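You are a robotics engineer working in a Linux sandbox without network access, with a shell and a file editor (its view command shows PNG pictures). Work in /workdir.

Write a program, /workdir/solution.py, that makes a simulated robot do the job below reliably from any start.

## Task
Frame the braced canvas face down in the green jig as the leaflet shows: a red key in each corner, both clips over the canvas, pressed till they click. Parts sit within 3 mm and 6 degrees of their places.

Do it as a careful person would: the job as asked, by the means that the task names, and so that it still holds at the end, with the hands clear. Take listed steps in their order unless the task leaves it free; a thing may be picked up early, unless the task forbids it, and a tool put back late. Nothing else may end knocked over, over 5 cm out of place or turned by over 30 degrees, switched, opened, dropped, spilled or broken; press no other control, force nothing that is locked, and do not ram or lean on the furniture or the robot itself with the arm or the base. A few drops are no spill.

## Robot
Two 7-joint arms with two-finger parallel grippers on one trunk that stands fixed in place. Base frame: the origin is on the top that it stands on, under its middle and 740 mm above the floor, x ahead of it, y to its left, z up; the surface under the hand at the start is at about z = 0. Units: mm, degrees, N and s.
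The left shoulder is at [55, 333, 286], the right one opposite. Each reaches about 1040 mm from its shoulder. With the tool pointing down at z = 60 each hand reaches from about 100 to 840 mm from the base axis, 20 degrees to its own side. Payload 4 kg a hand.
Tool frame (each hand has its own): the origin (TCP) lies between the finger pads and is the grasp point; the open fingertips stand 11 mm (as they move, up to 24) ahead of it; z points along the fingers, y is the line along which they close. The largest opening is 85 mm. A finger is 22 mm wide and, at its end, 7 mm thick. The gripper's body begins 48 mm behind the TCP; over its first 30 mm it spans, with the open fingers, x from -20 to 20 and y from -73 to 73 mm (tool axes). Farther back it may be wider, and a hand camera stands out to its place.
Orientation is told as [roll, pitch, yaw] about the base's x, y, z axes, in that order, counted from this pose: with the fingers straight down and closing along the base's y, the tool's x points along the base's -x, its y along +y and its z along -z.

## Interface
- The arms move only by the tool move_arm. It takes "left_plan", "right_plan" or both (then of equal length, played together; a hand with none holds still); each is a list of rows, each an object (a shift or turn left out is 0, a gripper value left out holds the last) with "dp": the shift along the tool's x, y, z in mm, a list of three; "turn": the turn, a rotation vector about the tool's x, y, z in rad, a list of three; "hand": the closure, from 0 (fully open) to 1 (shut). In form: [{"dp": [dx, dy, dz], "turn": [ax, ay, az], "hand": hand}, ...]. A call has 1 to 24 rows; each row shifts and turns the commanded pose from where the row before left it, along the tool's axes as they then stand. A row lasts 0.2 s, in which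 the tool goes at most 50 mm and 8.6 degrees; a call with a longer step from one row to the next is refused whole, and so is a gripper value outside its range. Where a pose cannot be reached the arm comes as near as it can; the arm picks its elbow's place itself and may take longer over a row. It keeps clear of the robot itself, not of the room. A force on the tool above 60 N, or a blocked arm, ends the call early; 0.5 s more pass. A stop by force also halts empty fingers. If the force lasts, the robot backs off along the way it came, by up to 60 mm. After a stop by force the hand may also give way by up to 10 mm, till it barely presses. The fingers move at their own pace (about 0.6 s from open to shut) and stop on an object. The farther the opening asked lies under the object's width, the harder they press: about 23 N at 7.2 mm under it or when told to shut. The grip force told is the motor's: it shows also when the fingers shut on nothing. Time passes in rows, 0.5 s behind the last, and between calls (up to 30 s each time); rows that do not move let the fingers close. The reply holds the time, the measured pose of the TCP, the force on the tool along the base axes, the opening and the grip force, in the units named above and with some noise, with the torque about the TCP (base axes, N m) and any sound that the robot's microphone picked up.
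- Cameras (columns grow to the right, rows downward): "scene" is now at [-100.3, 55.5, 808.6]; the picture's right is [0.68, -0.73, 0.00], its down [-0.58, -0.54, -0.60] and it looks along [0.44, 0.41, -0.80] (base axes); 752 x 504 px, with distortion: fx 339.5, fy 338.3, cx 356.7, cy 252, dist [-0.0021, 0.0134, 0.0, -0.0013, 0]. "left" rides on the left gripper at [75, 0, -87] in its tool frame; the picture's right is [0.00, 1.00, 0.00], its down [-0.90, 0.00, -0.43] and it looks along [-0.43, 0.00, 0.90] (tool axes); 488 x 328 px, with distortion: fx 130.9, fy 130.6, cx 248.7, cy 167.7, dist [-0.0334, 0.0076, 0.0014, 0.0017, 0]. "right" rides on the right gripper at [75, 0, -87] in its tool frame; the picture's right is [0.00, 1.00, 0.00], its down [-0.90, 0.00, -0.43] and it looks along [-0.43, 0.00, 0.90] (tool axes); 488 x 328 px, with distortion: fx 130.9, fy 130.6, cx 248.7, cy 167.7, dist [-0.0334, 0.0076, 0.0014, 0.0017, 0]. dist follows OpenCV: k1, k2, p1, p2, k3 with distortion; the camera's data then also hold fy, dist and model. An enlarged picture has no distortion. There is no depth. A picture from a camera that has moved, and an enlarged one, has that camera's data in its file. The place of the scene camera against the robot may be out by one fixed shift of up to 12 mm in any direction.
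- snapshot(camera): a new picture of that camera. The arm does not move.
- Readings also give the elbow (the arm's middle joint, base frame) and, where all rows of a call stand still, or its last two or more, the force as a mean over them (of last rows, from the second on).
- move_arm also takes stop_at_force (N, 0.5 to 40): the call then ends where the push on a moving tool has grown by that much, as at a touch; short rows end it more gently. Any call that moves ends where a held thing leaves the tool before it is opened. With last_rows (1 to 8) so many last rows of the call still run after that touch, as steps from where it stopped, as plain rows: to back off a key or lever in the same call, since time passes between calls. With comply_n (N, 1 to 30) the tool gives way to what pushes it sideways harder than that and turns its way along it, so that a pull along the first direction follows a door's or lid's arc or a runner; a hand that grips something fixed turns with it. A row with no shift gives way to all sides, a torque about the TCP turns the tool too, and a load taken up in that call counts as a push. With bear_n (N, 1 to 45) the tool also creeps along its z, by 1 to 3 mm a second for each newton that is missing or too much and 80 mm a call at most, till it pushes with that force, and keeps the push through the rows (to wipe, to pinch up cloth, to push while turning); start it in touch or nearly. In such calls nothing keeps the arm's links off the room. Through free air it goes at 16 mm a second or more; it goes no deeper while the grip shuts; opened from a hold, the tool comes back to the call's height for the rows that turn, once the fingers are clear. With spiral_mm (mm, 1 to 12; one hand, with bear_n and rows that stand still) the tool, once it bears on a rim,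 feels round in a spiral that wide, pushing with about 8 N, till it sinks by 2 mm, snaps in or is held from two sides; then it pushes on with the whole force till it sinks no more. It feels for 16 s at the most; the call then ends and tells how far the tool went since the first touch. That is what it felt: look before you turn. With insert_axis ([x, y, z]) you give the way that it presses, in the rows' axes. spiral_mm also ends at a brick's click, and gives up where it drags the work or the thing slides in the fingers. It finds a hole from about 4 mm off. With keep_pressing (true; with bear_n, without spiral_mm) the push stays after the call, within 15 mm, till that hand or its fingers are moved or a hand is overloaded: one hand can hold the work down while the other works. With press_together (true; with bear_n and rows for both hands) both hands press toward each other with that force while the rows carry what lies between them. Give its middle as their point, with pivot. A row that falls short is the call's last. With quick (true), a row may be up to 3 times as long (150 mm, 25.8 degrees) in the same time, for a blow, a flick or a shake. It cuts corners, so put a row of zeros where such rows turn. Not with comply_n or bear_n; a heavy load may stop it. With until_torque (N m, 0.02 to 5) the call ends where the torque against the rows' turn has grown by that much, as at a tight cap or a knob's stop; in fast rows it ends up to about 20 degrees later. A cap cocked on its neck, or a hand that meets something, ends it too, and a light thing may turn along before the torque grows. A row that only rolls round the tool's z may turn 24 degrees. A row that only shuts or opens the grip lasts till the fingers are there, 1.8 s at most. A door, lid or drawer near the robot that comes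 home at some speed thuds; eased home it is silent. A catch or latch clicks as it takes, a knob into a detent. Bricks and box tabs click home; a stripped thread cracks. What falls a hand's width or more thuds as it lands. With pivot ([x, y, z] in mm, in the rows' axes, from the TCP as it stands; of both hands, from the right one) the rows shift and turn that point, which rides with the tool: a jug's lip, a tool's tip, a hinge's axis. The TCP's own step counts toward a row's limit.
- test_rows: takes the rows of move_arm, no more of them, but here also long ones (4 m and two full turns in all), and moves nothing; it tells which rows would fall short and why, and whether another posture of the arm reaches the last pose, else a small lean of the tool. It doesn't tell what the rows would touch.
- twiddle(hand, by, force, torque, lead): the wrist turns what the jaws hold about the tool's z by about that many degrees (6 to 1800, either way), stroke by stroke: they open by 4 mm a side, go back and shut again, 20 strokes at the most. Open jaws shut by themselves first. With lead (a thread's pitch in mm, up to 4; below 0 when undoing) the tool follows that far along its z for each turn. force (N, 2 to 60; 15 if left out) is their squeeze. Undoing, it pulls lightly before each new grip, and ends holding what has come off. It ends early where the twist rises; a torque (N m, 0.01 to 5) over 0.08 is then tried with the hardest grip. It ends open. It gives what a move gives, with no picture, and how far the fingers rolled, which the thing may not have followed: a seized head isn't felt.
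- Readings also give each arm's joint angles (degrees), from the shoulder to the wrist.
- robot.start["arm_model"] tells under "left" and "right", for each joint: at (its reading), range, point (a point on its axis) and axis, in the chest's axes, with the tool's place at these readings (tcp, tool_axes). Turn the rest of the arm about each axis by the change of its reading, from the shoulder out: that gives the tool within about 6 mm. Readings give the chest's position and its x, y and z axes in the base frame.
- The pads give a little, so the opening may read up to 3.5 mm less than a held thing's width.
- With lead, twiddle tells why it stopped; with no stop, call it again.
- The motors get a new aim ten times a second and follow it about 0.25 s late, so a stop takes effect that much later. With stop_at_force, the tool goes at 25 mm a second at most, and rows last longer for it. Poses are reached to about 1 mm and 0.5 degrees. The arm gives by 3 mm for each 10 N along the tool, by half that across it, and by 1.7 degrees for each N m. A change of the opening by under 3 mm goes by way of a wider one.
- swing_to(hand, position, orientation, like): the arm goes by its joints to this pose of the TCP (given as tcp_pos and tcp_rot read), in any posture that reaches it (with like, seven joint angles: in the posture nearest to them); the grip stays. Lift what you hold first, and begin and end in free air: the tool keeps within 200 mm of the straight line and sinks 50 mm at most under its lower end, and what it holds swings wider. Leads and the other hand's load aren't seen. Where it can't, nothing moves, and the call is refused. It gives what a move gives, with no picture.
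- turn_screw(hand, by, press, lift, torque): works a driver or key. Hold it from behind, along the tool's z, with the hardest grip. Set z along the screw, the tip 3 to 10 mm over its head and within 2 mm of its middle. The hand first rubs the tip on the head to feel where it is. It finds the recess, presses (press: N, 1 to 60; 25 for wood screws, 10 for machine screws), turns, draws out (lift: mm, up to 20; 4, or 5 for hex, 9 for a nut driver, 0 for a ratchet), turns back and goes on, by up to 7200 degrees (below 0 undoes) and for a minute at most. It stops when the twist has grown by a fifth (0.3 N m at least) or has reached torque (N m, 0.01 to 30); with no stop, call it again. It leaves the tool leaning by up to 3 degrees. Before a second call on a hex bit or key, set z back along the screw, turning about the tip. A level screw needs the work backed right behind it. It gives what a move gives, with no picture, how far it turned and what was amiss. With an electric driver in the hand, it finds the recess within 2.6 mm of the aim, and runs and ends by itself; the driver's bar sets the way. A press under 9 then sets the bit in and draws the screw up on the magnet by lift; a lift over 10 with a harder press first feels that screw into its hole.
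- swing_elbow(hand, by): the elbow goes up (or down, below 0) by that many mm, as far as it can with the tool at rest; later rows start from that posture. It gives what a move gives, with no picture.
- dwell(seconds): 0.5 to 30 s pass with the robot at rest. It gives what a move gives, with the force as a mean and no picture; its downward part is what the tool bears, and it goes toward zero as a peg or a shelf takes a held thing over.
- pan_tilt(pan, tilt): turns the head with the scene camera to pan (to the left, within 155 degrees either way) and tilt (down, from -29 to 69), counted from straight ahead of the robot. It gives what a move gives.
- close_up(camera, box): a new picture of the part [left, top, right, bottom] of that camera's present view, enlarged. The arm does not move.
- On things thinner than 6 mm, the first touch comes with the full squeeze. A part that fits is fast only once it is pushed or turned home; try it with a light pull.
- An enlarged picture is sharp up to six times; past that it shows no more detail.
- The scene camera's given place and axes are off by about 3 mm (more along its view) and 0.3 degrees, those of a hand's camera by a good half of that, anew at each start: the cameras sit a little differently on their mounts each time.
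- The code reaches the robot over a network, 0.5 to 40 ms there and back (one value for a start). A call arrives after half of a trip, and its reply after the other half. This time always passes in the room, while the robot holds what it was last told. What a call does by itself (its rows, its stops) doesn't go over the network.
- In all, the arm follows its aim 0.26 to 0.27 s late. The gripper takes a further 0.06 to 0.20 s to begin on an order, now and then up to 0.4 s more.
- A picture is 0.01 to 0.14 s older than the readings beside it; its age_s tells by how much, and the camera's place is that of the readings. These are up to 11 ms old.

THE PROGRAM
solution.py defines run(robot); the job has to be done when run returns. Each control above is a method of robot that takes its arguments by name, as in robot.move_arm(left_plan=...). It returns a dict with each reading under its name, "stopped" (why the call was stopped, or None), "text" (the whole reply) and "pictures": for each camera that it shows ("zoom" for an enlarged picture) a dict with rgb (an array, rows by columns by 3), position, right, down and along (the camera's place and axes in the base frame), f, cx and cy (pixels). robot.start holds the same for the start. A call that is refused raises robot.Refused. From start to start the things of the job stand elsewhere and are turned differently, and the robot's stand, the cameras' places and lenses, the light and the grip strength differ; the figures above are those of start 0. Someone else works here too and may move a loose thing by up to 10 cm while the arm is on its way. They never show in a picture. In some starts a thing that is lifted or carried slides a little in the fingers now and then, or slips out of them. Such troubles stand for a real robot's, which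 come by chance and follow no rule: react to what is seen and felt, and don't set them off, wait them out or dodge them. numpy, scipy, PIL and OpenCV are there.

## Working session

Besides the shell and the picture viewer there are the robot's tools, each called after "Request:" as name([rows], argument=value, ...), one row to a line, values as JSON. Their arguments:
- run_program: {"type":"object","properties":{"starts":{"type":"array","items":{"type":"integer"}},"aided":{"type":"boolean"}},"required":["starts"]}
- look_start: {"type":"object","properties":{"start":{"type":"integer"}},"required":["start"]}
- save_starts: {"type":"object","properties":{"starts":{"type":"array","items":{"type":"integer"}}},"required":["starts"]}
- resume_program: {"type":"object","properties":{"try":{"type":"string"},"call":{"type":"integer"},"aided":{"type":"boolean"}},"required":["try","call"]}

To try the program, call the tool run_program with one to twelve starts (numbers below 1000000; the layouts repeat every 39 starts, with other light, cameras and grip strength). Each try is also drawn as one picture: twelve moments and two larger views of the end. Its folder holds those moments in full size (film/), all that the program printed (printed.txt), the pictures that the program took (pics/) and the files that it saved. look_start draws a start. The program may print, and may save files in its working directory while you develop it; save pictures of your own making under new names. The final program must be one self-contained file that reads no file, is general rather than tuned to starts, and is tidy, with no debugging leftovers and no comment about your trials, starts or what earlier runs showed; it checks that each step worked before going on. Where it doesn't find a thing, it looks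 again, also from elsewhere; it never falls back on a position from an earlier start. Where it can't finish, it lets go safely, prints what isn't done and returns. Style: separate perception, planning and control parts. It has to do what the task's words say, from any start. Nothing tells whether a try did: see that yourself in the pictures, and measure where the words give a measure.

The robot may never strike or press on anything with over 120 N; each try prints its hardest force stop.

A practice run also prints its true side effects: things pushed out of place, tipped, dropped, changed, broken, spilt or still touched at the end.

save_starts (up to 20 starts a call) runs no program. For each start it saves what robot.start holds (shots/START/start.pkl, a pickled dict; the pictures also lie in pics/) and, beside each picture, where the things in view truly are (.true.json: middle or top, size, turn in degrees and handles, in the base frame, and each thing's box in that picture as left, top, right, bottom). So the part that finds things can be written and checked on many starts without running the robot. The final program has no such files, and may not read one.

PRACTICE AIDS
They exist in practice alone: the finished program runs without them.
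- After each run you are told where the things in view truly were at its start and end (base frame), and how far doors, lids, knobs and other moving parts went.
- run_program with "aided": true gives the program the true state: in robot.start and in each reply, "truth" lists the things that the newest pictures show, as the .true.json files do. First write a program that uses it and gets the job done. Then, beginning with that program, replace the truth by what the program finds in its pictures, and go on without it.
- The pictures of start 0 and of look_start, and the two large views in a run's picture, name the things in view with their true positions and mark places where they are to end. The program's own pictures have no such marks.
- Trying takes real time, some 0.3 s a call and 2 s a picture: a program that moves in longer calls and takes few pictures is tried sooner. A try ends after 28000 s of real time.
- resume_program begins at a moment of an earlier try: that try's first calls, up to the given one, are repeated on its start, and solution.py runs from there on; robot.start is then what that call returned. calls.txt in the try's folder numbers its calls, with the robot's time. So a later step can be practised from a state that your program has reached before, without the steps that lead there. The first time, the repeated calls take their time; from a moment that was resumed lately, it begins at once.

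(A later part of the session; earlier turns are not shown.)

Request:
run_program(starts=[285,286,287,288,289,290,291,292,293,294,295,296], aided=true)

```text
start 285: the program ran to its end; ended at 431 s after 314 calls; force stops 0; side effects: none; picture: runs/040_start285/film.png
truly, at the start (base frame, mm): long frame moulding middle [224.0, 491.0, 15.0], turned -4.0 degrees; butterfly key middle [165.0, 741.0, 8.0], turned 165.0 degrees; short frame moulding middle [288.0, 86.0, 11.0], turned -178.0 degrees; butterfly key middle [115.0, 759.0, 8.0], turned -19.0 degrees; long frame moulding middle [297.0, 597.0, 15.0], turned -5.0 degrees; butterfly key middle [440.0, 679.0, 8.0], turned -139.0 degrees; short frame moulding middle [275.0, 16.0, 11.0], turned 180.0 degrees; butterfly key middle [55.0, 648.0, 8.0], turned 94.0 degrees; braced canvas middle [217.0, -110.0, 8.0], turned 88.0 degrees; canvas clip middle [432.0, 728.0, 8.0], turned 87.0 degrees; canvas clip middle [342.0, 799.0, 8.0], turned 136.0 degrees; picture frame leaflet middle [578.0, 375.0, 133.0], turned -83.0 degrees; square pot rim middle [230.0, -263.0, 9.0], turned -90.0 degrees
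truly, at the end (base frame, mm): long frame moulding middle [218.0, 300.0, 27.0], turned -90.0 degrees; butterfly key middle [377.0, 192.0, 26.0], turned 45.0 degrees; short frame moulding middle [296.0, 403.0, 23.0], turned -180.0 degrees; butterfly key middle [214.0, 192.0, 26.0], turned 136.0 degrees; long frame moulding middle [374.0, 300.0, 27.0], turned 90.0 degrees; butterfly key middle [378.0, 407.0, 26.0], turned 135.0 degrees; short frame moulding middle [296.0, 196.0, 23.0], turned 0.0 degrees; butterfly key middle [215.0, 407.0, 26.0], turned 46.0 degrees; braced canvas middle [295.0, 299.0, 26.0], turned 90.0 degrees; canvas clip middle [363.0, 299.0, 42.0], turned 91.0 degrees; canvas clip middle [229.0, 300.0, 42.0], turned -89.0 degrees
[ 429|312] The frame is finished.
[ 431|314] END verdict worst 1.0 mm 1.0 deg dz 0.5 not there or unseen: []
[ 431|314] END real 669 cpu 55 pics 136 fitted 11

start 286: the program ran to its end; ended at 458 s after 327 calls; force stops 0; side effects: none; picture: runs/040_start286/film.png
truly, at the start (base frame, mm): long frame moulding middle [337.0, 181.0, 15.0], turned -4.0 degrees; butterfly key middle [153.0, 95.0, 8.0], turned -7.0 degrees; short frame moulding middle [365.0, -204.0, 11.0], turned -170.0 degrees; butterfly key middle [318.0, 474.0, 8.0], turned -76.0 degrees; long frame moulding middle [303.0, 305.0, 15.0], turned 1.0 degrees; butterfly key middle [202.0, 357.0, 8.0], turned 160.0 degrees; short frame moulding middle [245.0, -286.0, 11.0], turned -178.0 degrees; butterfly key middle [276.0, 373.0, 8.0], turned 146.0 degrees; braced canvas middle [287.0, -409.0, 8.0], turned -166.0 degrees; canvas clip middle [91.0, 251.0, 8.0], turned 119.0 degrees; canvas clip middle [376.0,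 382.0, 8.0], turned 29.0 degrees; picture frame leaflet middle [609.0, 72.0, 133.0], turned -86.0 degrees
truly, at the end (base frame, mm): long frame moulding middle [374.0, 1.0, 27.0], turned 90.0 degrees; butterfly key middle [213.0, -107.0, 26.0], turned -48.0 degrees; short frame moulding middle [295.0, -105.0, 23.0], turned 0.0 degrees; butterfly key middle [376.0, -107.0, 26.0], turned -133.0 degrees; long frame moulding middle [217.0, 0.0, 27.0], turned -90.0 degrees; butterfly key middle [213.0, 107.0, 26.0], turned -135.0 degrees; short frame moulding middle [295.0, 104.0, 23.0], turned -180.0 degrees; butterfly key middle [377.0, 108.0, 26.0], turned 135.0 degrees; braced canvas middle [294.0, -2.0, 26.0], turned -90.0 degrees; canvas clip middle [363.0, 0.0, 42.0], turned 91.0 degrees; canvas clip middle [228.0, 0.0, 42.0], turned -90.0 degrees
[ 457|325] The frame is finished.
[ 458|327] END verdict worst 2.1 mm 3.2 deg dz 0.5 not there or unseen: []
[ 458|327] END real 725 cpu 50 pics 138 fitted 11

start 287: the program ran to its end; ended at 608 s after 395 calls; force stops 0; side effects: none; picture: runs/040_start287/film.png
truly, at the start (base frame, mm): long frame moulding middle [324.0, 595.0, 15.0], turned 7.0 degrees; butterfly key middle [520.0, 791.0, 8.0], turned -93.0 degrees; short frame moulding middle [372.0, 178.0, 11.0], turned -179.0 degrees; butterfly key middle [95.0, 605.0, 8.0], turned -47.0 degrees; long frame moulding middle [324.0, 684.0, 15.0], turned -4.0 degrees; butterfly key middle [431.0, 757.0, 8.0], turned -140.0 degrees; short frame moulding middle [221.0, 110.0, 11.0], turned 176.0 degrees; butterfly key middle [452.0, 441.0, 8.0], turned -163.0 degrees; braced canvas middle [305.0, -14.0, 8.0], turned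 6.0 degrees; canvas clip middle [364.0, 876.0, 8.0], turned -160.0 degrees; canvas clip middle [39.0, 463.0, 8.0], turned -147.0 degrees; square pot rim middle [230.0, -163.0, 9.0], turned -90.0 degrees; grooved post middle [264.0, -269.0, 79.0], turned 180.0 degrees; grooved post middle [206.0, -269.0, 79.0], turned 180.0 degrees; grooved post middle [264.0, -327.0, 79.0], turned 180.0 degrees; grooved post middle [206.0, -327.0, 79.0], turned 180.0 degrees
truly, at the end (base frame, mm): long frame moulding middle [217.0, 400.0, 27.0], turned -90.0 degrees; butterfly key middle [377.0, 508.0, 26.0], turned -42.0 degrees; short frame moulding middle [295.0, 504.0, 23.0], turned 180.0 degrees; butterfly key middle [377.0, 293.0, 26.0], turned -135.0 degrees; long frame moulding middle [374.0, 401.0, 27.0], turned 90.0 degrees; butterfly key middle [213.0, 293.0, 26.0], turned 135.0 degrees; short frame moulding middle [295.0, 296.0, 23.0], turned 0.0 degrees; braced canvas middle [294.0, 400.0, 26.0], turned 90.0 degrees; canvas clip middle [363.0, 401.0, 42.0], turned 90.0 degrees; canvas clip middle [228.0, 400.0, 42.0], turned -90.0 degrees
[ 606|393] The frame is finished.
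[ 608|395] END verdict worst 1.5 mm 2.8 deg dz 0.5 not there or unseen: []
[ 608|395] END real 878 cpu 87 pics 169 fitted 11

start 288: the program ran to its end; ended at 465 s after 332 calls; force stops 0; side effects: none; picture: runs/040_start288/film.png
truly, at the start (base frame, mm): long frame moulding middle [195.0, 518.0, 15.0], turned -4.0 degrees; butterfly key middle [147.0, 613.0, 8.0], turned 49.0 degrees; short frame moulding middle [100.0, 110.0, 11.0], turned -9.0 degrees; butterfly key middle [307.0, 818.0, 8.0], turned 61.0 degrees; long frame moulding middle [300.0, 583.0, 15.0], turned 0.0 degrees; butterfly key middle [67.0, 700.0, 8.0], turned 87.0 degrees; short frame moulding middle [177.0, 20.0, 11.0], turned 3.0 degrees; butterfly key middle [466.0, 681.0, 8.0], turned 39.0 degrees; braced canvas middle [203.0, -98.0, 8.0], turned 10.0 degrees; canvas clip middle [66.0, 627.0, 8.0], turned 130.0 degrees; canvas clip middle [289.0, 734.0, 8.0], turned -12.0 degrees; picture frame leaflet middle [536.0, 219.0, 133.0], turned -97.0 degrees
truly, at the end (base frame, mm): long frame moulding middle [216.0, 300.0, 27.0], turned -90.0 degrees; butterfly key middle [377.0, 192.0, 26.0], turned -135.0 degrees; short frame moulding middle [295.0, 403.0, 23.0], turned -180.0 degrees; butterfly key middle [214.0, 193.0, 26.0], turned 135.0 degrees; long frame moulding middle [374.0, 299.0, 27.0], turned 90.0 degrees; butterfly key middle [213.0, 407.0, 26.0], turned 45.0 degrees; short frame moulding middle [296.0, 196.0, 23.0], turned 0.0 degrees; butterfly key middle [377.0, 407.0, 26.0], turned -45.0 degrees; braced canvas middle [295.0, 300.0, 26.0], turned 90.0 degrees; canvas clip middle [363.0, 300.0, 42.0], turned 90.0 degrees;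 canvas clip middle [227.0, 300.0, 42.0], turned -88.0 degrees
[ 463|330] The frame is finished.
[ 465|332] END verdict worst 1.2 mm 2.0 deg dz 0.5 not there or unseen: []
[ 465|332] END real 704 cpu 55 pics 142 fitted 11

start 289: the program ran to its end; ended at 400 s after 292 calls; force stops 0; side effects: none; picture: runs/040_start289/film.png
truly, at the start (base frame, mm): long frame moulding middle [314.0, 601.0, 15.0], turned -6.0 degrees; butterfly key middle [160.0, 614.0, 8.0], turned 101.0 degrees; short frame moulding middle [314.0, 219.0, 11.0], turned -10.0 degrees; butterfly key middle [82.0, 736.0, 8.0], turned 155.0 degrees; long frame moulding middle [348.0, 711.0, 15.0], turned 17.0 degrees; butterfly key middle [155.0, 676.0, 8.0], turned -132.0 degrees; short frame moulding middle [385.0, 125.0, 11.0], turned -177.0 degrees; butterfly key middle [65.0, 455.0, 8.0], turned 59.0 degrees; braced canvas middle [217.0, -9.0, 8.0], turned 6.0 degrees; canvas clip middle [521.0, 706.0, 8.0], turned -61.0 degrees; canvas clip middle [130.0, 884.0, 8.0], turned 129.0 degrees; grooved post middle [264.0, -269.0, 79.0], turned 180.0 degrees; square pot rim middle [230.0, -163.0, 9.0], turned -90.0 degrees; grooved post middle [206.0, -269.0, 79.0], turned 180.0 degrees; grooved post middle [264.0, -327.0, 79.0], turned 180.0 degrees
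truly, at the end (base frame, mm): long frame moulding middle [217.0, 400.0, 27.0], turned -90.0 degrees; butterfly key middle [214.0, 507.0, 26.0], turned -135.0 degrees; short frame moulding middle [295.0, 296.0, 23.0], turned 0.0 degrees; butterfly key middle [377.0, 292.0, 26.0], turned 45.0 degrees; long frame moulding middle [374.0, 399.0, 27.0], turned 90.0 degrees; butterfly key middle [378.0, 507.0, 26.0], turned 135.0 degrees; short frame moulding middle [296.0, 504.0, 23.0], turned -180.0 degrees; butterfly key middle [213.0, 293.0, 26.0], turned -47.0 degrees; braced canvas middle [296.0, 400.0, 26.0], turned 90.0 degrees; canvas clip middle [228.0, 401.0, 42.0], turned -89.0 degrees; canvas clip middle [363.0, 400.0, 42.0], turned 90.0 degrees
[ 398|290] The frame is finished.
[ 400|292] END verdict worst 1.0 mm 2.0 deg dz 0.5 not there or unseen: []
[ 400|292] END real 629 cpu 38 pics 117 fitted 11

start 290: the program ran to its end; ended at 448 s after 314 calls; force stops 0; side effects: none; picture: runs/040_start290/film.png
truly, at the start (base frame, mm): long frame moulding middle [262.0, 155.0, 15.0], turned -8.0 degrees; butterfly key middle [574.0, 195.0, 8.0], turned -20.0 degrees; short frame moulding middle [115.0, -182.0, 11.0], turned -42.0 degrees; butterfly key middle [34.0, 136.0, 8.0], turned 81.0 degrees; long frame moulding middle [274.0, 230.0, 15.0], turned 0.0 degrees; butterfly key middle [79.0, 35.0, 8.0], turned 13.0 degrees; short frame moulding middle [291.0, -328.0, 11.0], turned -175.0 degrees; butterfly key middle [406.0, 419.0, 8.0], turned 4.0 degrees; braced canvas middle [321.0, -453.0, 8.0], turned 6.0 degrees; canvas clip middle [253.0, 378.0, 8.0], turned 68.0 degrees; picture frame leaflet middle [577.0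, -111.0, 133.0], turned -97.0 degrees
truly, at the end (base frame, mm): long frame moulding middle [216.0, -49.0, 27.0], turned -90.0 degrees; butterfly key middle [376.0, 57.0, 26.0], turned -46.0 degrees; short frame moulding middle [295.0, -154.0, 23.0], turned 0.0 degrees; butterfly key middle [213.0, 58.0, 26.0], turned 46.0 degrees; long frame moulding middle [374.0, -51.0, 27.0], turned 90.0 degrees; butterfly key middle [214.0, -157.0, 26.0], turned 135.0 degrees; short frame moulding middle [294.0, 54.0, 23.0], turned 180.0 degrees; butterfly key middle [377.0, -158.0, 26.0], turned -135.0 degrees; braced canvas middle [293.0, -50.0, 26.0], turned 90.0 degrees; canvas clip middle [227.0, -49.0, 42.0], turned -90.0 degrees; canvas clip middle [363.0, -51.0, 42.0], turned 90.0 degrees
[ 447|312] The frame is finished.
[ 448|314] END verdict worst 1.8 mm 1.0 deg dz 0.5 not there or unseen: []
[ 448|314] END real 700 cpu 62 pics 135 fitted 11

start 291: the program ran to its end; ended at 429 s after 311 calls; force stops 0; side effects: none; picture: runs/040_start291/film.png
truly, at the start (base frame, mm): long frame moulding middle [508.0, 356.0, 15.0], turned -44.0 degrees; butterfly key middle [381.0, 509.0, 8.0], turned 142.0 degrees; short frame moulding middle [187.0, 111.0, 11.0], turned 136.0 degrees; butterfly key middle [645.0, 403.0, 8.0], turned -47.0 degrees; long frame moulding middle [558.0, 411.0, 15.0], turned -43.0 degrees; butterfly key middle [670.0, 589.0, 8.0], turned -171.0 degrees; short frame moulding middle [138.0, -20.0, 11.0], turned 138.0 degrees; butterfly key middle [566.0, 578.0, 8.0], turned 177.0 degrees; braced canvas middle [103.0, -139.0, 8.0], turned -46.0 degrees; canvas clip middle [227.0, 398.0, 8.0], turned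 91.0 degrees; canvas clip middle [437.0, 637.0, 8.0], turned -157.0 degrees; picture frame leaflet middle [561.0, 60.0, 133.0], turned -138.0 degrees
truly, at the end (base frame, mm): long frame moulding middle [406.0, 160.0, 27.0], turned 45.0 degrees; butterfly key middle [332.0, 82.0, 26.0], turned 0.0 degrees; short frame moulding middle [277.0, 142.0, 23.0], turned -45.0 degrees; butterfly key middle [484.0, 234.0, 26.0], turned -90.0 degrees; long frame moulding middle [295.0, 272.0, 27.0], turned -135.0 degrees; butterfly key middle [217.0, 199.0, 26.0], turned -89.0 degrees; short frame moulding middle [424.0, 289.0, 23.0], turned 135.0 degrees; butterfly key middle [369.0, 349.0, 26.0], turned 178.0 degrees; braced canvas middle [350.0, 216.0, 26.0], turned 45.0 degrees; canvas clip middle [303.0, 264.0, 42.0], turned -136.0 degrees; canvas clip middle [398.0, 168.0, 42.0], turned 45.0 degrees
[ 428|309] The frame is finished.
[ 429|311] END verdict worst 1.0 mm 1.8 deg dz 0.5 not there or unseen: []
[ 429|311] END real 680 cpu 36 pics 128 fitted 11

start 292: the program ran to its end; ended at 749 s after 466 calls; force stops 0; side effects: none; picture: runs/040_start292/film.png
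truly, at the start (base frame, mm): long frame moulding middle [295.0, 111.0, 15.0], turned 1.0 degrees; butterfly key middle [280.0, 60.0, 8.0], turned -148.0 degrees; short frame moulding middle [385.0, -312.0, 11.0], turned 179.0 degrees; butterfly key middle [68.0, 179.0, 8.0], turned -111.0 degrees; long frame moulding middle [244.0, 186.0, 15.0], turned -3.0 degrees; butterfly key middle [193.0, 400.0, 8.0], turned 157.0 degrees; short frame moulding middle [326.0, -381.0, 11.0], turned 180.0 degrees; butterfly key middle [176.0, 267.0, 8.0], turned -178.0 degrees; braced canvas middle [307.0, -507.0, 8.0], turned 170.0 degrees; canvas clip middle [117.0, -14.0, 8.0], turned 62.0 degrees; canvas clip middle [461.0, 306.0, 8.0], turned -33.0 degrees; picture frame leaflet middle [609.0, -30.0, 133.0], turned -88.0 degrees
truly, at the end (base frame, mm): long frame moulding middle [373.0, -100.0, 27.0], turned 90.0 degrees; butterfly key middle [212.0, -206.0, 26.0], turned 135.0 degrees; short frame moulding middle [295.0, 4.0, 23.0], turned -180.0 degrees; butterfly key middle [213.0, 8.0, 26.0], turned -138.0 degrees; long frame moulding middle [216.0, -99.0, 27.0], turned -90.0 degrees; butterfly key middle [376.0, -207.0, 26.0], turned -135.0 degrees; short frame moulding middle [294.0, -204.0, 23.0], turned 0.0 degrees; butterfly key middle [377.0, 7.0, 26.0], turned 135.0 degrees; braced canvas middle [294.0, -99.0, 26.0], turned -90.0 degrees; canvas clip middle [362.0, -100.0, 42.0], turned 89.0 degrees; canvas clip middle [227.0, -99.0, 42.0], turned -90.0 degrees
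[ 748|464] The frame is finished.
[ 749|466] END verdict worst 1.5 mm 3.0 deg dz 0.5 not there or unseen: []
[ 749|466] END real 1148 cpu 172 pics 222 fitted 11

start 293: the program ran to its end; ended at 372 s after 162 calls; force stops 0; side effects: none; picture: runs/040_start293/film.png
truly, at the start (base frame, mm): long frame moulding middle [71.0, 560.0, 15.0], turned -98.0 degrees; butterfly key middle [380.0, 677.0, 8.0], turned -120.0 degrees; short frame moulding middle [350.0, 311.0, 11.0], turned 171.0 degrees; butterfly key middle [299.0, 662.0, 8.0], turned 92.0 degrees; long frame moulding middle [235.0, 795.0, 15.0], turned -10.0 degrees; short frame moulding middle [443.0, 210.0, 11.0], turned 172.0 degrees; butterfly key middle [189.0, 663.0, 8.0], turned 63.0 degrees; braced canvas middle [251.0, 75.0, 8.0], turned 0.0 degrees; canvas clip middle [431.0, 967.0, 8.0], turned -75.0 degrees; canvas clip middle [361.0, 724.0, 8.0], turned -112.0 degrees; grooved post middle [264.0, -169.0, 79.0], turned 180.0 degrees; square pot rim middle [230.0, -63.0, 9.0], turned -90.0 degrees; grooved post middle [206.0, -169.0, 79.0], turned 180.0 degrees; grooved post middle [264.0, -227.0, 79.0], turned 180.0 degrees; grooved post middle [206.0, -227.0, 79.0], turned 180.0 degrees; post block middle [235.0, -198.0, 12.0], turned -90.0 degrees
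truly, at the end (base frame, mm): long frame moulding middle [71.0, 560.0, 15.0], turned -98.0 degrees; butterfly key middle [380.0, 677.0, 8.0], turned -120.0 degrees; short frame moulding middle [350.0, 311.0, 11.0], turned 171.0 degrees; butterfly key middle [299.0, 662.0, 8.0], turned 92.0 degrees; long frame moulding middle [235.0, 795.0, 15.0], turned -10.0 degrees; short frame moulding middle [443.0, 210.0, 11.0], turned 172.0 degrees; butterfly key middle [189.0, 663.0, 8.0], turned 63.0 degrees; braced canvas middle [251.0, 75.0, 8.0], turned 0.0 degrees; canvas clip middle [431.0, 967.0, 8.0], turned -75.0 degrees; canvas clip middle [361.0, 724.0, 8.0], turned -112.0 degrees
[ 361|159] Giving up: a long moulding is not where it was seen
[ 370|160] Not fitted: 2 x long moulding, 2 x short moulding, 4 x key, 1 x canvas, 2 x clip
[ 372|162] END verdict worst 0.0 mm 0.0 deg dz 0.0 not there or unseen: ['long moulding', 'long moulding', 'short moulding', 'short moulding', 'key', 'key', 'key', 'key', 'canvas', 'clip', 'clip']
[ 372|162] END real 761 cpu 293 pics 132 fitted 0

start 294: the program ran to its end; ended at 618 s after 408 calls; force stops 0; side effects: none; picture: runs/040_start294/film.png
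truly, at the start (base frame, mm): long frame moulding middle [307.0, 600.0, 15.0], turned 1.0 degrees; butterfly key middle [235.0, 839.0, 8.0], turned 17.0 degrees; short frame moulding middle [145.0, 215.0, 11.0], turned 169.0 degrees; butterfly key middle [147.0, 532.0, 8.0], turned -98.0 degrees; long frame moulding middle [68.0, 692.0, 15.0], turned 3.0 degrees; butterfly key middle [274.0, 675.0, 8.0], turned 54.0 degrees; short frame moulding middle [238.0, 134.0, 11.0], turned -177.0 degrees; butterfly key middle [431.0, 777.0, 8.0], turned 79.0 degrees; braced canvas middle [251.0, -19.0, 8.0], turned 1.0 degrees; canvas clip middle [282.0, 749.0, 8.0], turned -169.0 degrees; canvas clip middle [260.0, 800.0, 8.0], turned -100.0 degrees; square pot rim middle [230.0, -163.0, 9.0], turned -90.0 degrees; grooved post middle [264.0, -269.0, 79.0], turned 180.0 degrees; grooved post middle [206.0, -269.0, 79.0], turned 180.0 degrees
truly, at the end (base frame, mm): long frame moulding middle [374.0, 401.0, 27.0], turned 90.0 degrees; butterfly key middle [377.0, 508.0, 26.0], turned -44.0 degrees; short frame moulding middle [295.0, 297.0, 23.0], turned 0.0 degrees; butterfly key middle [213.0, 508.0, 26.0], turned -137.0 degrees; long frame moulding middle [217.0, 401.0, 27.0], turned -90.0 degrees; butterfly key middle [213.0, 294.0, 26.0], turned -45.0 degrees; short frame moulding middle [295.0, 504.0, 23.0], turned 180.0 degrees; butterfly key middle [377.0, 294.0, 26.0], turned 45.0 degrees; braced canvas middle [296.0, 400.0, 26.0], turned 90.0 degrees; canvas clip middle [363.0, 401.0, 42.0], turned 90.0 degrees; canvas clip middle [228.0, 401.0, 42.0], turned -88.0 degrees
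[ 396|257] REFUSED swing_to was refused: it found no way there; nothing moved
[ 397|258] REFUSED swing_to was refused: it found no way there; nothing moved
[ 399|259] REFUSED swing_to was refused: it found no way there; nothing moved
[ 617|403] The frame is finished.
[ 618|405] END verdict worst 1.6 mm 2.1 deg dz 0.5 not there or unseen: []
[ 618|405] END real 952 cpu 94 pics 171 fitted 11

start 295: the program ran to its end; ended at 483 s after 344 calls; force stops 0; side effects: none; picture: runs/040_start295/film.png
truly, at the start (base frame, mm): long frame moulding middle [261.0, 183.0, 15.0], turned 9.0 degrees; butterfly key middle [345.0, 383.0, 8.0], turned -159.0 degrees; short frame moulding middle [245.0, -199.0, 11.0], turned 176.0 degrees; butterfly key middle [217.0, 326.0, 8.0], turned 1.0 degrees; long frame moulding middle [232.0, 530.0, 15.0], turned 13.0 degrees; butterfly key middle [121.0, 100.0, 8.0], turned 63.0 degrees; short frame moulding middle [332.0, -290.0, 11.0], turned -11.0 degrees; butterfly key middle [436.0, 276.0, 8.0], turned 74.0 degrees; braced canvas middle [249.0, -412.0, 8.0], turned -4.0 degrees; canvas clip middle [58.0, 193.0, 8.0], turned 147.0 degrees; canvas clip middle [304.0, 260.0, 8.0], turned -4.0 degrees; picture frame leaflet middle [595.0, -57.0, 133.0], turned -84.0 degrees
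truly, at the end (base frame, mm): long frame moulding middle [216.0, -1.0, 27.0], turned -90.0 degrees; butterfly key middle [376.0, 106.0, 26.0], turned 134.0 degrees; short frame moulding middle [295.0, 103.0, 23.0], turned 180.0 degrees; butterfly key middle [213.0, -108.0, 26.0], turned -45.0 degrees; long frame moulding middle [373.0, -1.0, 27.0], turned 90.0 degrees; butterfly key middle [213.0, 107.0, 26.0], turned 45.0 degrees; short frame moulding middle [295.0, -105.0, 23.0], turned 0.0 degrees; butterfly key middle [377.0, -108.0, 26.0], turned 45.0 degrees; braced canvas middle [295.0, -2.0, 26.0], turned 90.0 degrees; canvas clip middle [362.0, -1.0, 42.0], turned 89.0 degrees; canvas clip middle [227.0, -1.0, 42.0], turned -90.0 degrees
[ 482|342] The frame is finished.
[ 483|344] END verdict worst 1.6 mm 0.9 deg dz 0.5 not there or unseen: []
[ 483|344] END real 748 cpu 62 pics 139 fitted 11

start 296: the program ran to its end; ended at 472 s after 340 calls; force stops 0; side effects: none; picture: runs/040_start296/film.png
truly, at the start (base frame, mm): long frame moulding middle [290.0, 184.0, 15.0], turned 2.0 degrees; butterfly key middle [171.0, 345.0, 8.0], turned -41.0 degrees; short frame moulding middle [65.0, -139.0, 11.0], turned -169.0 degrees; butterfly key middle [243.0, 378.0, 8.0], turned -76.0 degrees; long frame moulding middle [295.0, 283.0, 15.0], turned -2.0 degrees; butterfly key middle [396.0, 386.0, 8.0], turned -136.0 degrees; short frame moulding middle [349.0, -268.0, 11.0], turned -180.0 degrees; butterfly key middle [442.0, 367.0, 8.0], turned -100.0 degrees; braced canvas middle [403.0, -424.0, 8.0], turned 33.0 degrees; canvas clip middle [347.0, 451.0, 8.0], turned -1.0 degrees; picture frame leaflet middle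 [596.0, 80.0, 133.0], turned -86.0 degrees
truly, at the end (base frame, mm): long frame moulding middle [217.0, 0.0, 27.0], turned -90.0 degrees; butterfly key middle [214.0, -107.0, 26.0], turned -45.0 degrees; short frame moulding middle [295.0, 105.0, 23.0], turned -180.0 degrees; butterfly key middle [213.0, 108.0, 26.0], turned -134.0 degrees; long frame moulding middle [374.0, 1.0, 27.0], turned 90.0 degrees; butterfly key middle [377.0, 108.0, 26.0], turned 136.0 degrees; short frame moulding middle [296.0, -104.0, 23.0], turned 0.0 degrees; butterfly key middle [378.0, -107.0, 26.0], turned -135.0 degrees; braced canvas middle [295.0, 1.0, 26.0], turned 90.0 degrees; canvas clip middle [363.0, 1.0, 42.0], turned 90.0 degrees; canvas clip middle [228.0, 0.0, 42.0], turned -89.0 degrees
[ 470|338] The frame is finished.
[ 472|340] END verdict worst 1.3 mm 0.7 deg dz 0.5 not there or unseen: []
[ 472|340] END real 737 cpu 48 pics 145 fitted 11
```

```bash
cd /workdir; cut -c1-190 runs/040_start293/trace.txt | head -110
```

```text
[   0|  2] room (299.1 505.5 0.0|-90.1) leaf (524.0 533.3 0.0|-94.0) -600 444 -372 dz 0.5
[   2| 10]   rec short moulding OK (354.3 320.4 -0.4|170.6) d (0.0 -0.0 -0.4|-0.0) 0.86:0.65 0.70  3..8
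[   2| 10]   rec short moulding OK (447.6 219.4 -0.5|171.9) d (0.0 0.0 -0.5|-0.0) 0.86:0.64 0.72  3..8
[   2| 10]   rec canvas OK (255.8 81.8 -2.2|-0.3) d (-0.0 -0.0 -2.2|-0.0) 0.91:0.89 0.88 0.88 0.89  3..8
[   2| 11]   rec key OK (386.2 683.7 0.0|59.9) d (-0.2 0.2 0.0|1.1) 0.77:0.77  [9]
[   2| 12]   rec clip OK (356.5 734.4 0.0|-112.0) d (-0.3 0.1 0.0|-0.1) 0.67:0.67  [10]
[   2| 13]   rec clip NO (93.1 21.1 0.0|85.3) d (-0.5 0.1 0.0|-0.4) 0.41:0.41  [11]
[   2| 14]   rec clip NO (645.1 94.7 0.0|-85.6) d (0.3 7.5 0.0|0.3) 0.44:0.44  [12]
[   2| 15]   rec clip NO (267.4 -19.0 0.0|97.5) d (-3.1 4.5 0.0|10.3) 0.41:0.41  [13]
[  24| 19]   rec long moulding OK (73.1 566.1 0.0|-98.1) d (-0.1 -0.1 0.0|-0.0) 0.74:0.55  3..15
[  24| 20]   rec long moulding OK (73.2 566.1 -0.1|-98.1) d (-0.0 0.0 -0.1|0.0) 0.84:0.69  [16]
[  24| 21]   rec clip NO (266.1 -90.4 0.0|92.4) d (0.6 1.2 0.0|2.7) 0.36:0.36  [17]
[  31| 26]   rec clip NO (96.2 -18.2 0.0|96.0) d (0.0 0.2 0.0|0.1) 0.41:0.41  [21]
[  58| 38] mount (-0.3 -0.5 4.6|-0.2 0.1 0.0) score 0.90 jig (295.1 500.6 0.0|-90.1) 23..30
[  61| 39] see [170.2 560.6   0. ] 203 left 31
[  61| 42]   rec long moulding OK (234.8 789.8 0.7|-10.2) d (0.1 -0.1 0.7|-0.0) 0.80:  [31, 32, 33]
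[  61| 43]   rec long moulding OK (234.4 791.0 -0.2|-10.1) d (-0.6 1.0 -0.2|0.0) 0.86:0.68  [34]
[  61| 44]   rec key OK (188.5 662.9 0.0|63.1) d (0.2 0.2 0.0|-1.8) 0.84:0.84  [35]
[  61| 45]   rec key OK (299.1 661.8 0.0|-87.1) d (-0.3 -0.4 0.0|1.5) 0.80:0.80  [36]
[  72| 47] see [83.3 22.4  5. ] 1 left 37
[  81| 51] see [331.5 949.1   0. ] 199 left 39
[  81| 55]   rec key OK (265.5 970.4 0.0|-56.1) d (0.3 0.0 0.0|0.0) 0.85:0.85  [42]
[  81| 56]   rec clip OK (419.8 964.7 0.0|-75.7) d (-0.2 -0.0 0.0|-3.6) 0.61:0.61  [43]
[  81| 56] FOUND True 11 cpu 27
[  81| 56] PLAN long moulding left (234.4 791.0 0.0|-10.1) -> 0 (213.6 500.7 12.0|-90.1) lean -12 gc 0.7 open 52 cost 1.8 0.6s
[  88| 61]   rec long moulding NO (236.0 791.2 -1.6|-10.1) d (1.5 0.4 -1.6|0.1) 0.90:0.23 0.77 alt 0.38 0.31 0.50 0.55 0.41 0.43 0.35 0.42 [44, 45, 46]
[  88| 61] Setback: a long moulding is not where it was seen
[  88| 64]   rec long moulding OK (234.2 791.5 -0.3|-10.1) d (2.0 -5.2 -0.3|-0.0) 0.84:0.77 0.52 alt 0.73 0.59 0.58 0.28 0.36 0.47 0.45 0.36 0.44 [47, 48, 49]
[  88| 64] FOUND True 11 cpu 13
[  88| 64] PLAN long moulding left (234.2 791.5 0.0|-10.1) -> 0 (213.6 500.7 12.0|-90.1) lean -12 gc 0.7 open 52 cost 1.4 0.6s
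[ 106| 68]   rec long moulding NO (236.0 791.3 -1.6|-10.0) d (1.9 0.1 -1.6|0.0) 0.90:0.24 0.78 alt 0.37 0.30 0.49 0.54 0.41 0.44 0.34 0.42 [50, 51, 52]
[ 106| 68] Setback: a long moulding is not where it was seen
[ 106| 71]   rec long moulding OK (234.3 791.6 -0.4|-10.1) d (1.9 -5.2 -0.4|-0.0) 0.84:0.76 0.53 alt 0.73 0.59 0.59 0.28 0.37 0.47 0.45 0.35 0.44 [53, 54, 55]
[ 106| 71] FOUND True 11 cpu 13
[ 106| 71] PLAN long moulding left (234.3 791.6 0.0|-10.1) -> 0 (213.6 500.7 12.0|-90.1) lean -12 gc 0.7 open 52 cost 1.4 0.7s
[ 125| 75]   rec long moulding NO (236.1 791.3 -1.6|-10.1) d (1.8 0.1 -1.6|0.0) 0.90:0.24 0.78 alt 0.38 0.35 0.49 0.55 0.42 0.44 0.34 0.42 [56, 57, 58]
[ 125| 75] Setback: a long moulding is not where it was seen
[ 125| 78]   rec long moulding OK (234.4 791.6 -0.3|-10.1) d (1.9 -5.3 -0.3|-0.0) 0.84:0.77 0.52 alt 0.73 0.59 0.59 0.28 0.37 0.47 0.45 0.36 0.45 [59, 60, 61]
[ 125| 78] FOUND True 11 cpu 12
[ 125| 78] PLAN long moulding left (234.4 791.6 0.0|-10.1) -> 0 (213.6 500.7 12.0|-90.1) lean -12 gc 0.7 open 52 cost 1.4 0.5s
[ 143| 82]   rec long moulding NO (236.1 791.3 -1.6|-10.1) d (1.7 0.0 -1.6|0.0) 0.90:0.26 0.78 alt 0.37 0.30 0.49 0.55 0.42 0.44 0.34 0.42 [62, 63, 64]
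[ 143| 82] Setback: a long moulding is not where it was seen
[ 143| 85]   rec long moulding OK (234.5 791.6 -0.4|-10.1) d (2.0 -5.3 -0.4|-0.1) 0.84:0.77 0.53 alt 0.73 0.59 0.59 0.28 0.37 0.47 0.45 0.37 0.44 [65, 66, 67]
[ 143| 85] FOUND True 11 cpu 14
[ 143| 85] PLAN long moulding left (234.5 791.6 0.0|-10.1) -> 0 (213.6 500.7 12.0|-90.1) lean -12 gc 0.7 open 52 cost 1.4 0.6s
[ 163| 89]   rec long moulding NO (236.2 791.3 -1.5|-10.1) d (1.8 0.0 -1.5|0.0) 0.90:0.24 0.78 alt 0.37 0.30 0.49 0.55 0.41 0.43 0.34 0.42 [68, 69, 70]
[ 163| 89] Setback: a long moulding is not where it was seen
[ 163| 92]   rec long moulding OK (234.5 791.6 -0.3|-10.1) d (2.0 -5.2 -0.3|-0.1) 0.84:0.77 0.53 alt 0.74 0.59 0.59 0.28 0.36 0.47 0.45 0.36 0.44 [71, 72, 73]
[ 163| 92] FOUND True 11 cpu 14
[ 163| 92] PLAN long moulding left (234.5 791.6 0.0|-10.1) -> 0 (213.6 500.7 12.0|-90.1) lean -12 gc 0.7 open 52 cost 1.4 0.7s
[ 183| 96]   rec long moulding NO (236.2 791.3 -1.6|-10.1) d (1.7 0.0 -1.6|0.0) 0.90:0.26 0.78 alt 0.37 0.30 0.49 0.54 0.41 0.43 0.35 0.42 [74, 75, 76]
[ 183| 96] Setback: a long moulding is not where it was seen
[ 183| 99]   rec long moulding OK (234.5 791.6 -0.4|-10.1) d (2.0 -5.2 -0.4|-0.1) 0.84:0.77 0.53 alt 0.73 0.59 0.59 0.28 0.36 0.47 0.45 0.36 0.44 [77, 78, 79]
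[ 183| 99] FOUND True 11 cpu 17
[ 183| 99] PLAN long moulding left (234.5 791.6 0.0|-10.1) -> 0 (213.6 500.7 12.0|-90.1) lean -12 gc 0.7 open 52 cost 1.4 0.8s
[ 207|103]   rec long moulding NO (236.2 791.4 -1.6|-10.0) d (1.7 0.0 -1.6|0.0) 0.90:0.25 0.78 alt 0.37 0.30 0.49 0.55 0.41 0.43 0.34 0.42 [80, 81, 82]
[ 207|103] Setback: a long moulding is not where it was seen
[ 207|106]   rec long moulding OK (234.5 791.6 -0.4|-10.1) d (2.0 -5.2 -0.4|-0.0) 0.84:0.77 0.53 alt 0.73 0.60 0.59 0.28 0.36 0.47 0.45 0.35 0.44 [83, 84, 85]
[ 207|106] FOUND True 11 cpu 15
[ 207|106] PLAN long moulding left (234.5 791.6 0.0|-10.1) -> 0 (213.6 500.7 12.0|-90.1) lean -12 gc 0.7 open 52 cost 1.4 0.7s
[ 228|110]   rec long moulding NO (236.3 791.3 -1.6|-10.1) d (1.7 -0.0 -1.6|0.0) 0.90:0.25 0.78 alt 0.37 0.30 0.49 0.55 0.40 0.43 0.34 0.42 [86, 87, 88]
[ 228|110] Setback: a long moulding is not where it was seen
[ 228|113]   rec long moulding OK (234.5 791.7 -0.4|-10.1) d (2.0 -5.2 -0.4|-0.0) 0.84:0.77 0.54 alt 0.73 0.59 0.59 0.28 0.36 0.47 0.45 0.36 0.44 [89, 90, 91]
[ 228|113] FOUND True 11 cpu 15
[ 228|113] PLAN long moulding left (234.5 791.7 0.0|-10.1) -> 0 (213.6 500.7 12.0|-90.1) lean -12 gc 0.7 open 52 cost 1.4 0.8s
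[ 250|117]   rec long moulding NO (236.2 791.3 -1.6|-10.1) d (1.7 -0.0 -1.6|0.0) 0.90:0.26 0.78 alt 0.37 0.30 0.49 0.55 0.41 0.43 0.35 0.42 [92, 93, 94]
[ 250|117] Setback: a long moulding is not where it was seen
[ 250|120]   rec long moulding OK (234.5 791.6 -0.4|-10.1) d (2.1 -5.2 -0.4|-0.1) 0.84:0.77 0.53 alt 0.74 0.59 0.59 0.28 0.36 0.47 0.45 0.36 0.44 [95, 96, 97]
[ 250|120] FOUND True 11 cpu 14
[ 250|120] PLAN long moulding left (234.5 791.6 0.0|-10.1) -> 0 (213.6 500.7 12.0|-90.1) lean -12 gc 0.7 open 52 cost 1.4 0.7s
[ 270|124]   rec long moulding NO (236.2 791.4 -1.7|-10.1) d (1.7 0.0 -1.7|0.0) 0.90:0.26 0.78 alt 0.37 0.36 0.49 0.55 0.40 0.44 0.34 0.42 [98, 99, 100]
[ 270|124] Setback: a long moulding is not where it was seen
[ 270|127]   rec long moulding OK (234.5 791.6 -0.4|-10.1) d (2.0 -5.2 -0.4|-0.1) 0.84:0.77 0.53 alt 0.73 0.59 0.59 0.28 0.36 0.47 0.45 0.36 0.44 [101, 102, 103]
[ 270|127] FOUND True 11 cpu 13
[ 270|127] PLAN long moulding left (234.5 791.6 0.0|-10.1) -> 0 (213.6 500.7 12.0|-90.1) lean -12 gc 0.7 open 52 cost 1.4 0.6s
[ 289|131]   rec long moulding NO (236.3 791.3 -1.6|-10.1) d (1.8 0.1 -1.6|0.0) 0.90:0.25 0.78 alt 0.37 0.30 0.49 0.55 0.42 0.44 0.34 0.42 [104, 105, 106]
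[ 289|131] Setback: a long moulding is not where it was seen
[ 289|134]   rec long moulding OK (234.5 791.6 -0.4|-10.1) d (2.0 -5.2 -0.4|-0.1) 0.83:0.77 0.53 alt 0.73 0.59 0.59 0.28 0.36 0.47 0.45 0.36 0.44 [107, 108, 109]
[ 289|134] FOUND True 11 cpu 12
[ 289|134] PLAN long moulding left (234.5 791.6 0.0|-10.1) -> 0 (213.6 500.7 12.0|-90.1) lean -12 gc 0.7 open 52 cost 1.4 0.6s
[ 307|138]   rec long moulding NO (236.3 791.3 -1.6|-10.1) d (1.8 0.0 -1.6|0.0) 0.90:0.26 0.78 alt 0.37 0.35 0.49 0.55 0.41 0.44 0.34 0.41 [110, 111, 112]
[ 307|138] Setback: a long moulding is not where it was seen
[ 307|141]   rec long moulding OK (234.5 791.6 -0.4|-10.1) d (2.0 -5.2 -0.4|-0.1) 0.84:0.77 0.53 alt 0.73 0.59 0.58 0.28 0.36 0.47 0.45 0.36 0.44 [113, 114, 115]
[ 307|141] FOUND True 11 cpu 12
[ 307|141] PLAN long moulding left (234.5 791.6 0.0|-10.1) -> 0 (213.6 500.7 12.0|-90.1) lean -12 gc 0.7 open 52 cost 1.4 0.6s
[ 325|145]   rec long moulding NO (236.2 791.3 -1.5|-10.1) d (1.8 0.0 -1.5|0.0) 0.90:0.25 0.78 alt 0.37 0.30 0.49 0.55 0.40 0.43 0.34 0.42 [116, 117, 118]
[ 325|145] Setback: a long moulding is not where it was seen
[ 325|148]   rec long moulding OK (234.5 791.6 -0.4|-10.1) d (2.0 -5.2 -0.4|-0.1) 0.83:0.77 0.53 alt 0.73 0.59 0.59 0.28 0.36 0.47 0.45 0.36 0.44 [119, 120, 121]
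[ 325|148] FOUND True 11 cpu 13
[ 325|148] PLAN long moulding left (234.5 791.6 0.0|-10.1) -> 0 (213.6 500.7 12.0|-90.1) lean -12 gc 0.7 open 52 cost 1.4 0.6s
[ 343|152]   rec long moulding NO (236.3 791.3 -1.6|-10.0) d (1.8 0.0 -1.6|0.0) 0.90:0.24 0.78 alt 0.37 0.30 0.49 0.55 0.40 0.43 0.34 0.42 [122, 123, 124]
[ 343|152] Setback: a long moulding is not where it was seen
[ 343|155]   rec long moulding OK (234.5 791.6 -0.4|-10.1) d (1.9 -5.2 -0.4|-0.0) 0.84:0.76 0.53 alt 0.73 0.59 0.59 0.28 0.36 0.47 0.45 0.35 0.44 [125, 126, 127]
[ 343|155] FOUND True 11 cpu 13
[ 343|155] PLAN long moulding left (234.5 791.6 0.0|-10.1) -> 0 (213.6 500.7 12.0|-90.1) lean -12 gc 0.7 open 52 cost 1.4 0.6s
[ 361|159]   rec long moulding NO (236.2 791.3 -1.6|-10.1) d (1.7 0.0 -1.6|0.0) 0.90:0.26 0.78 alt 0.37 0.36 0.49 0.55 0.42 0.43 0.34 0.42 [128, 129, 130]
[ 361|159] Giving up: a long moulding is not where it was seen
[ 370|160] Not fitted: 2 x long moulding, 2 x short moulding, 4 x key, 1 x canvas, 2 x clip
[ 372|162] END verdict worst 0.0 mm 0.0 deg dz 0.0 not there or unseen: ['long moulding', 'long moulding', 'short moulding', 'short moulding', 'key', 'key', 'key', 'key', 'canvas', 'clip', '
[ 372|162] END real 761 cpu 293 pics 132 fitted 0
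```

View /workdir/runs/040_start293/film.png

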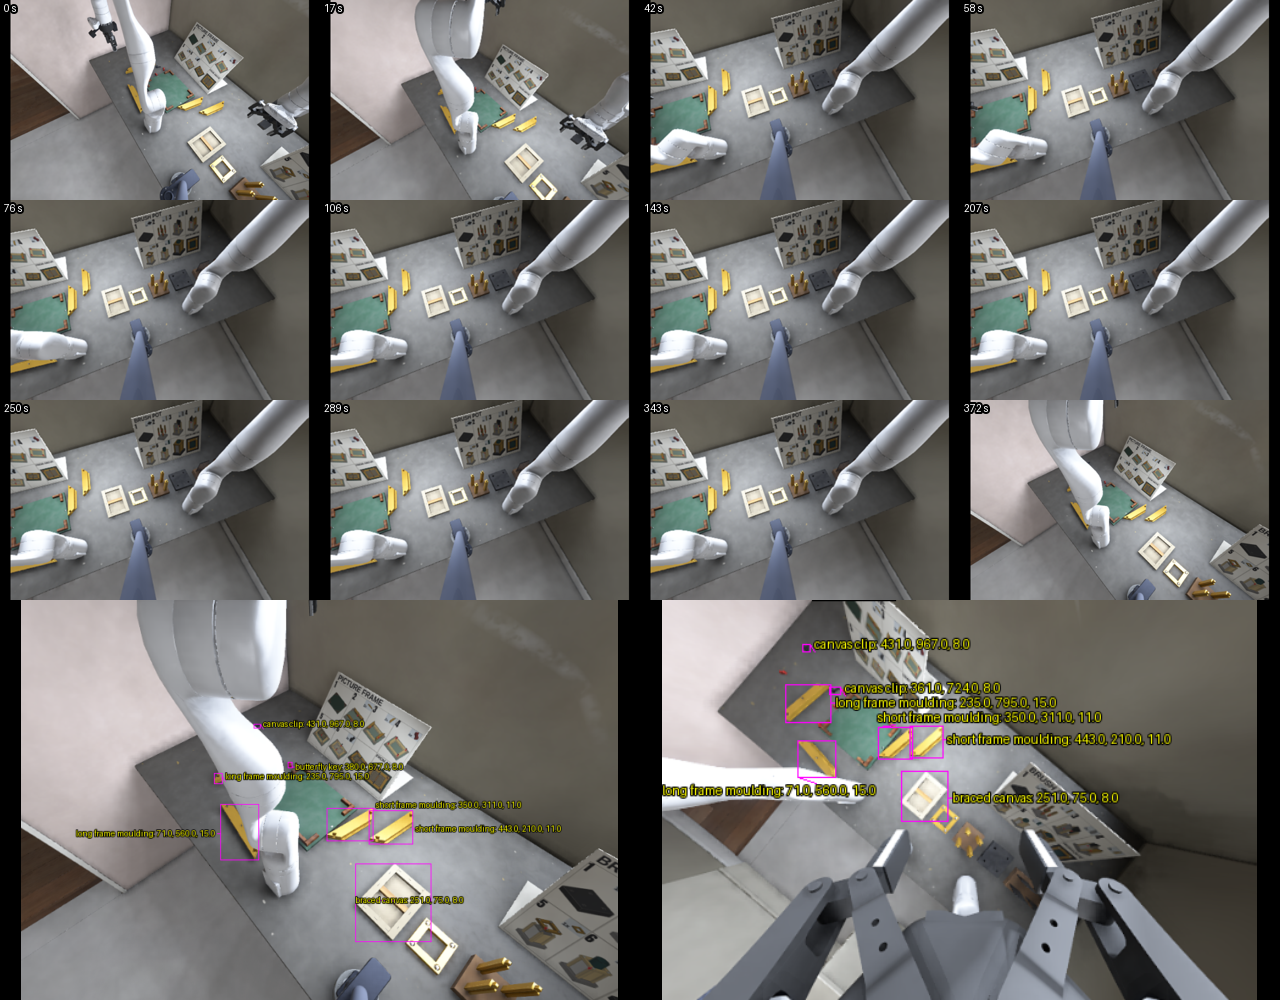

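```bash
cd /workdir; python3 tools/show.py 3 1 040_start293:44-46 o; cp view/a.png view/b.png; python3 tools/show.py 3 1 040_start293:44-49; python3 -c "
import cv2,numpy as np
cv2.imwrite('view/a.png',np.vstack([cv2.imread('view/b.png'),cv2.imread('view/a.png')]))"; sed -n 1,60p src/60_planning.py; grep -n "wear" src/*.py
```

```text
# ======================================================================================
# Planning, part 2: free postures, and routes between them
# ======================================================================================

HOVER = 75.0            # how high over the table a part's underside is carried
LOOSE_HEIGHT = MOULDING_HEIGHT + PIN_HEIGHT
LINK_SLACK, HAND_SLACK = 20.0, 6.0
SWING_SLACK = 18.0      # how much further the hand and its load keep from the furniture on their way
SIGHT_LINE = unit(np.array([0, -0.2, 1]))      # in a hand camera's axes: clear of the fingers


@dataclass
class Load:
    """A part in the fingers."""
    part: Part
    grasp: "Grasp"
    in_tool: np.ndarray     # the part's pose in the tool frame, as last measured
    goal: "Goal"
    tries: int = 2          # how often it may still be offered to a place before it has to be taken anew


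class Space:
    """The room that one arm has, with its fingers at an opening and with what they hold."""

    def __init__(self, world, chain, other_arm, opening=50.0, load=None):
        self.chain, self.load = chain, load
        self.furniture = world.furniture()
        self.bodies = Balls.joined([MAST, other_arm])
        self.floor = world.height() + 8
        self.jig = Solid(prism(rectangle(*np.outer(BOARD_HALF, (-1, 1)).ravel()), 0, self.floor)).moved(world.jig)
        self.in_tool = finger_balls(opening)
        if load:
            points = np.vstack([solid.points(30) for solid in load.part.shape.solids_at(load.in_tool)])
            self.in_tool = np.vstack([self.in_tool, np.c_[points, np.zeros(len(points))]])

    def clearance(self, postures, at_work=False):
        """How much room each posture has to spare; at work, the fingers may go in among the things."""
        centres, radii = self.chain.balls(postures, self.in_tool)
        room = self.bodies.distance(centres)
        room[:, FOREARM:] = np.minimum(room[:, FOREARM:], self.chain.column().distance(centres[:, FOREARM:]))
        to_furniture = np.min([body.distance(centres) for body in self.furniture], 0)
        if at_work:
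            room = np.min([room, centres[..., 2] - LOOSE_HEIGHT, self.jig.distance(centres)], 0)
            room[:, PALM:] = np.inf
        else:
            room = np.minimum(room, centres[..., 2] - self.floor)
            to_furniture[:, HAND:] -= SWING_SLACK
        room = np.minimum(room, to_furniture)
        upper_arm = norm(centres[:, HAND:, None] - centres[:, None, :ELBOW]) - radii[:ELBOW]
        room[:, HAND:] = np.minimum(room[:, HAND:], upper_arm.min(2))
        slack = np.where(np.arange(len(radii)) < HAND, LINK_SLACK, HAND_SLACK)
        return (room - radii - slack)[:, SHOULDER:].min(1)

    def is_free(self, postures):
        return self.chain.within_range(postures, 4 * DEG) & (self.clearance(postures) > 0)

    def strain(self, postures, room):
        """A cost for being cramped, near a joint's limit or stretched out."""
src/35_world.py:22:    wear: float = 0.0       # grows with each try at it, so that the others get their turn
src/60_planning.py:437:                totals = (first_cost + grasp.cost + part.wear + costs + travel(posture, hovers)[0]
src/80_job.py:238:        part.wear += 0.3
src/80_job.py:284:        if not known and part.wear < 1:     # after some tries, touch has to tell
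```

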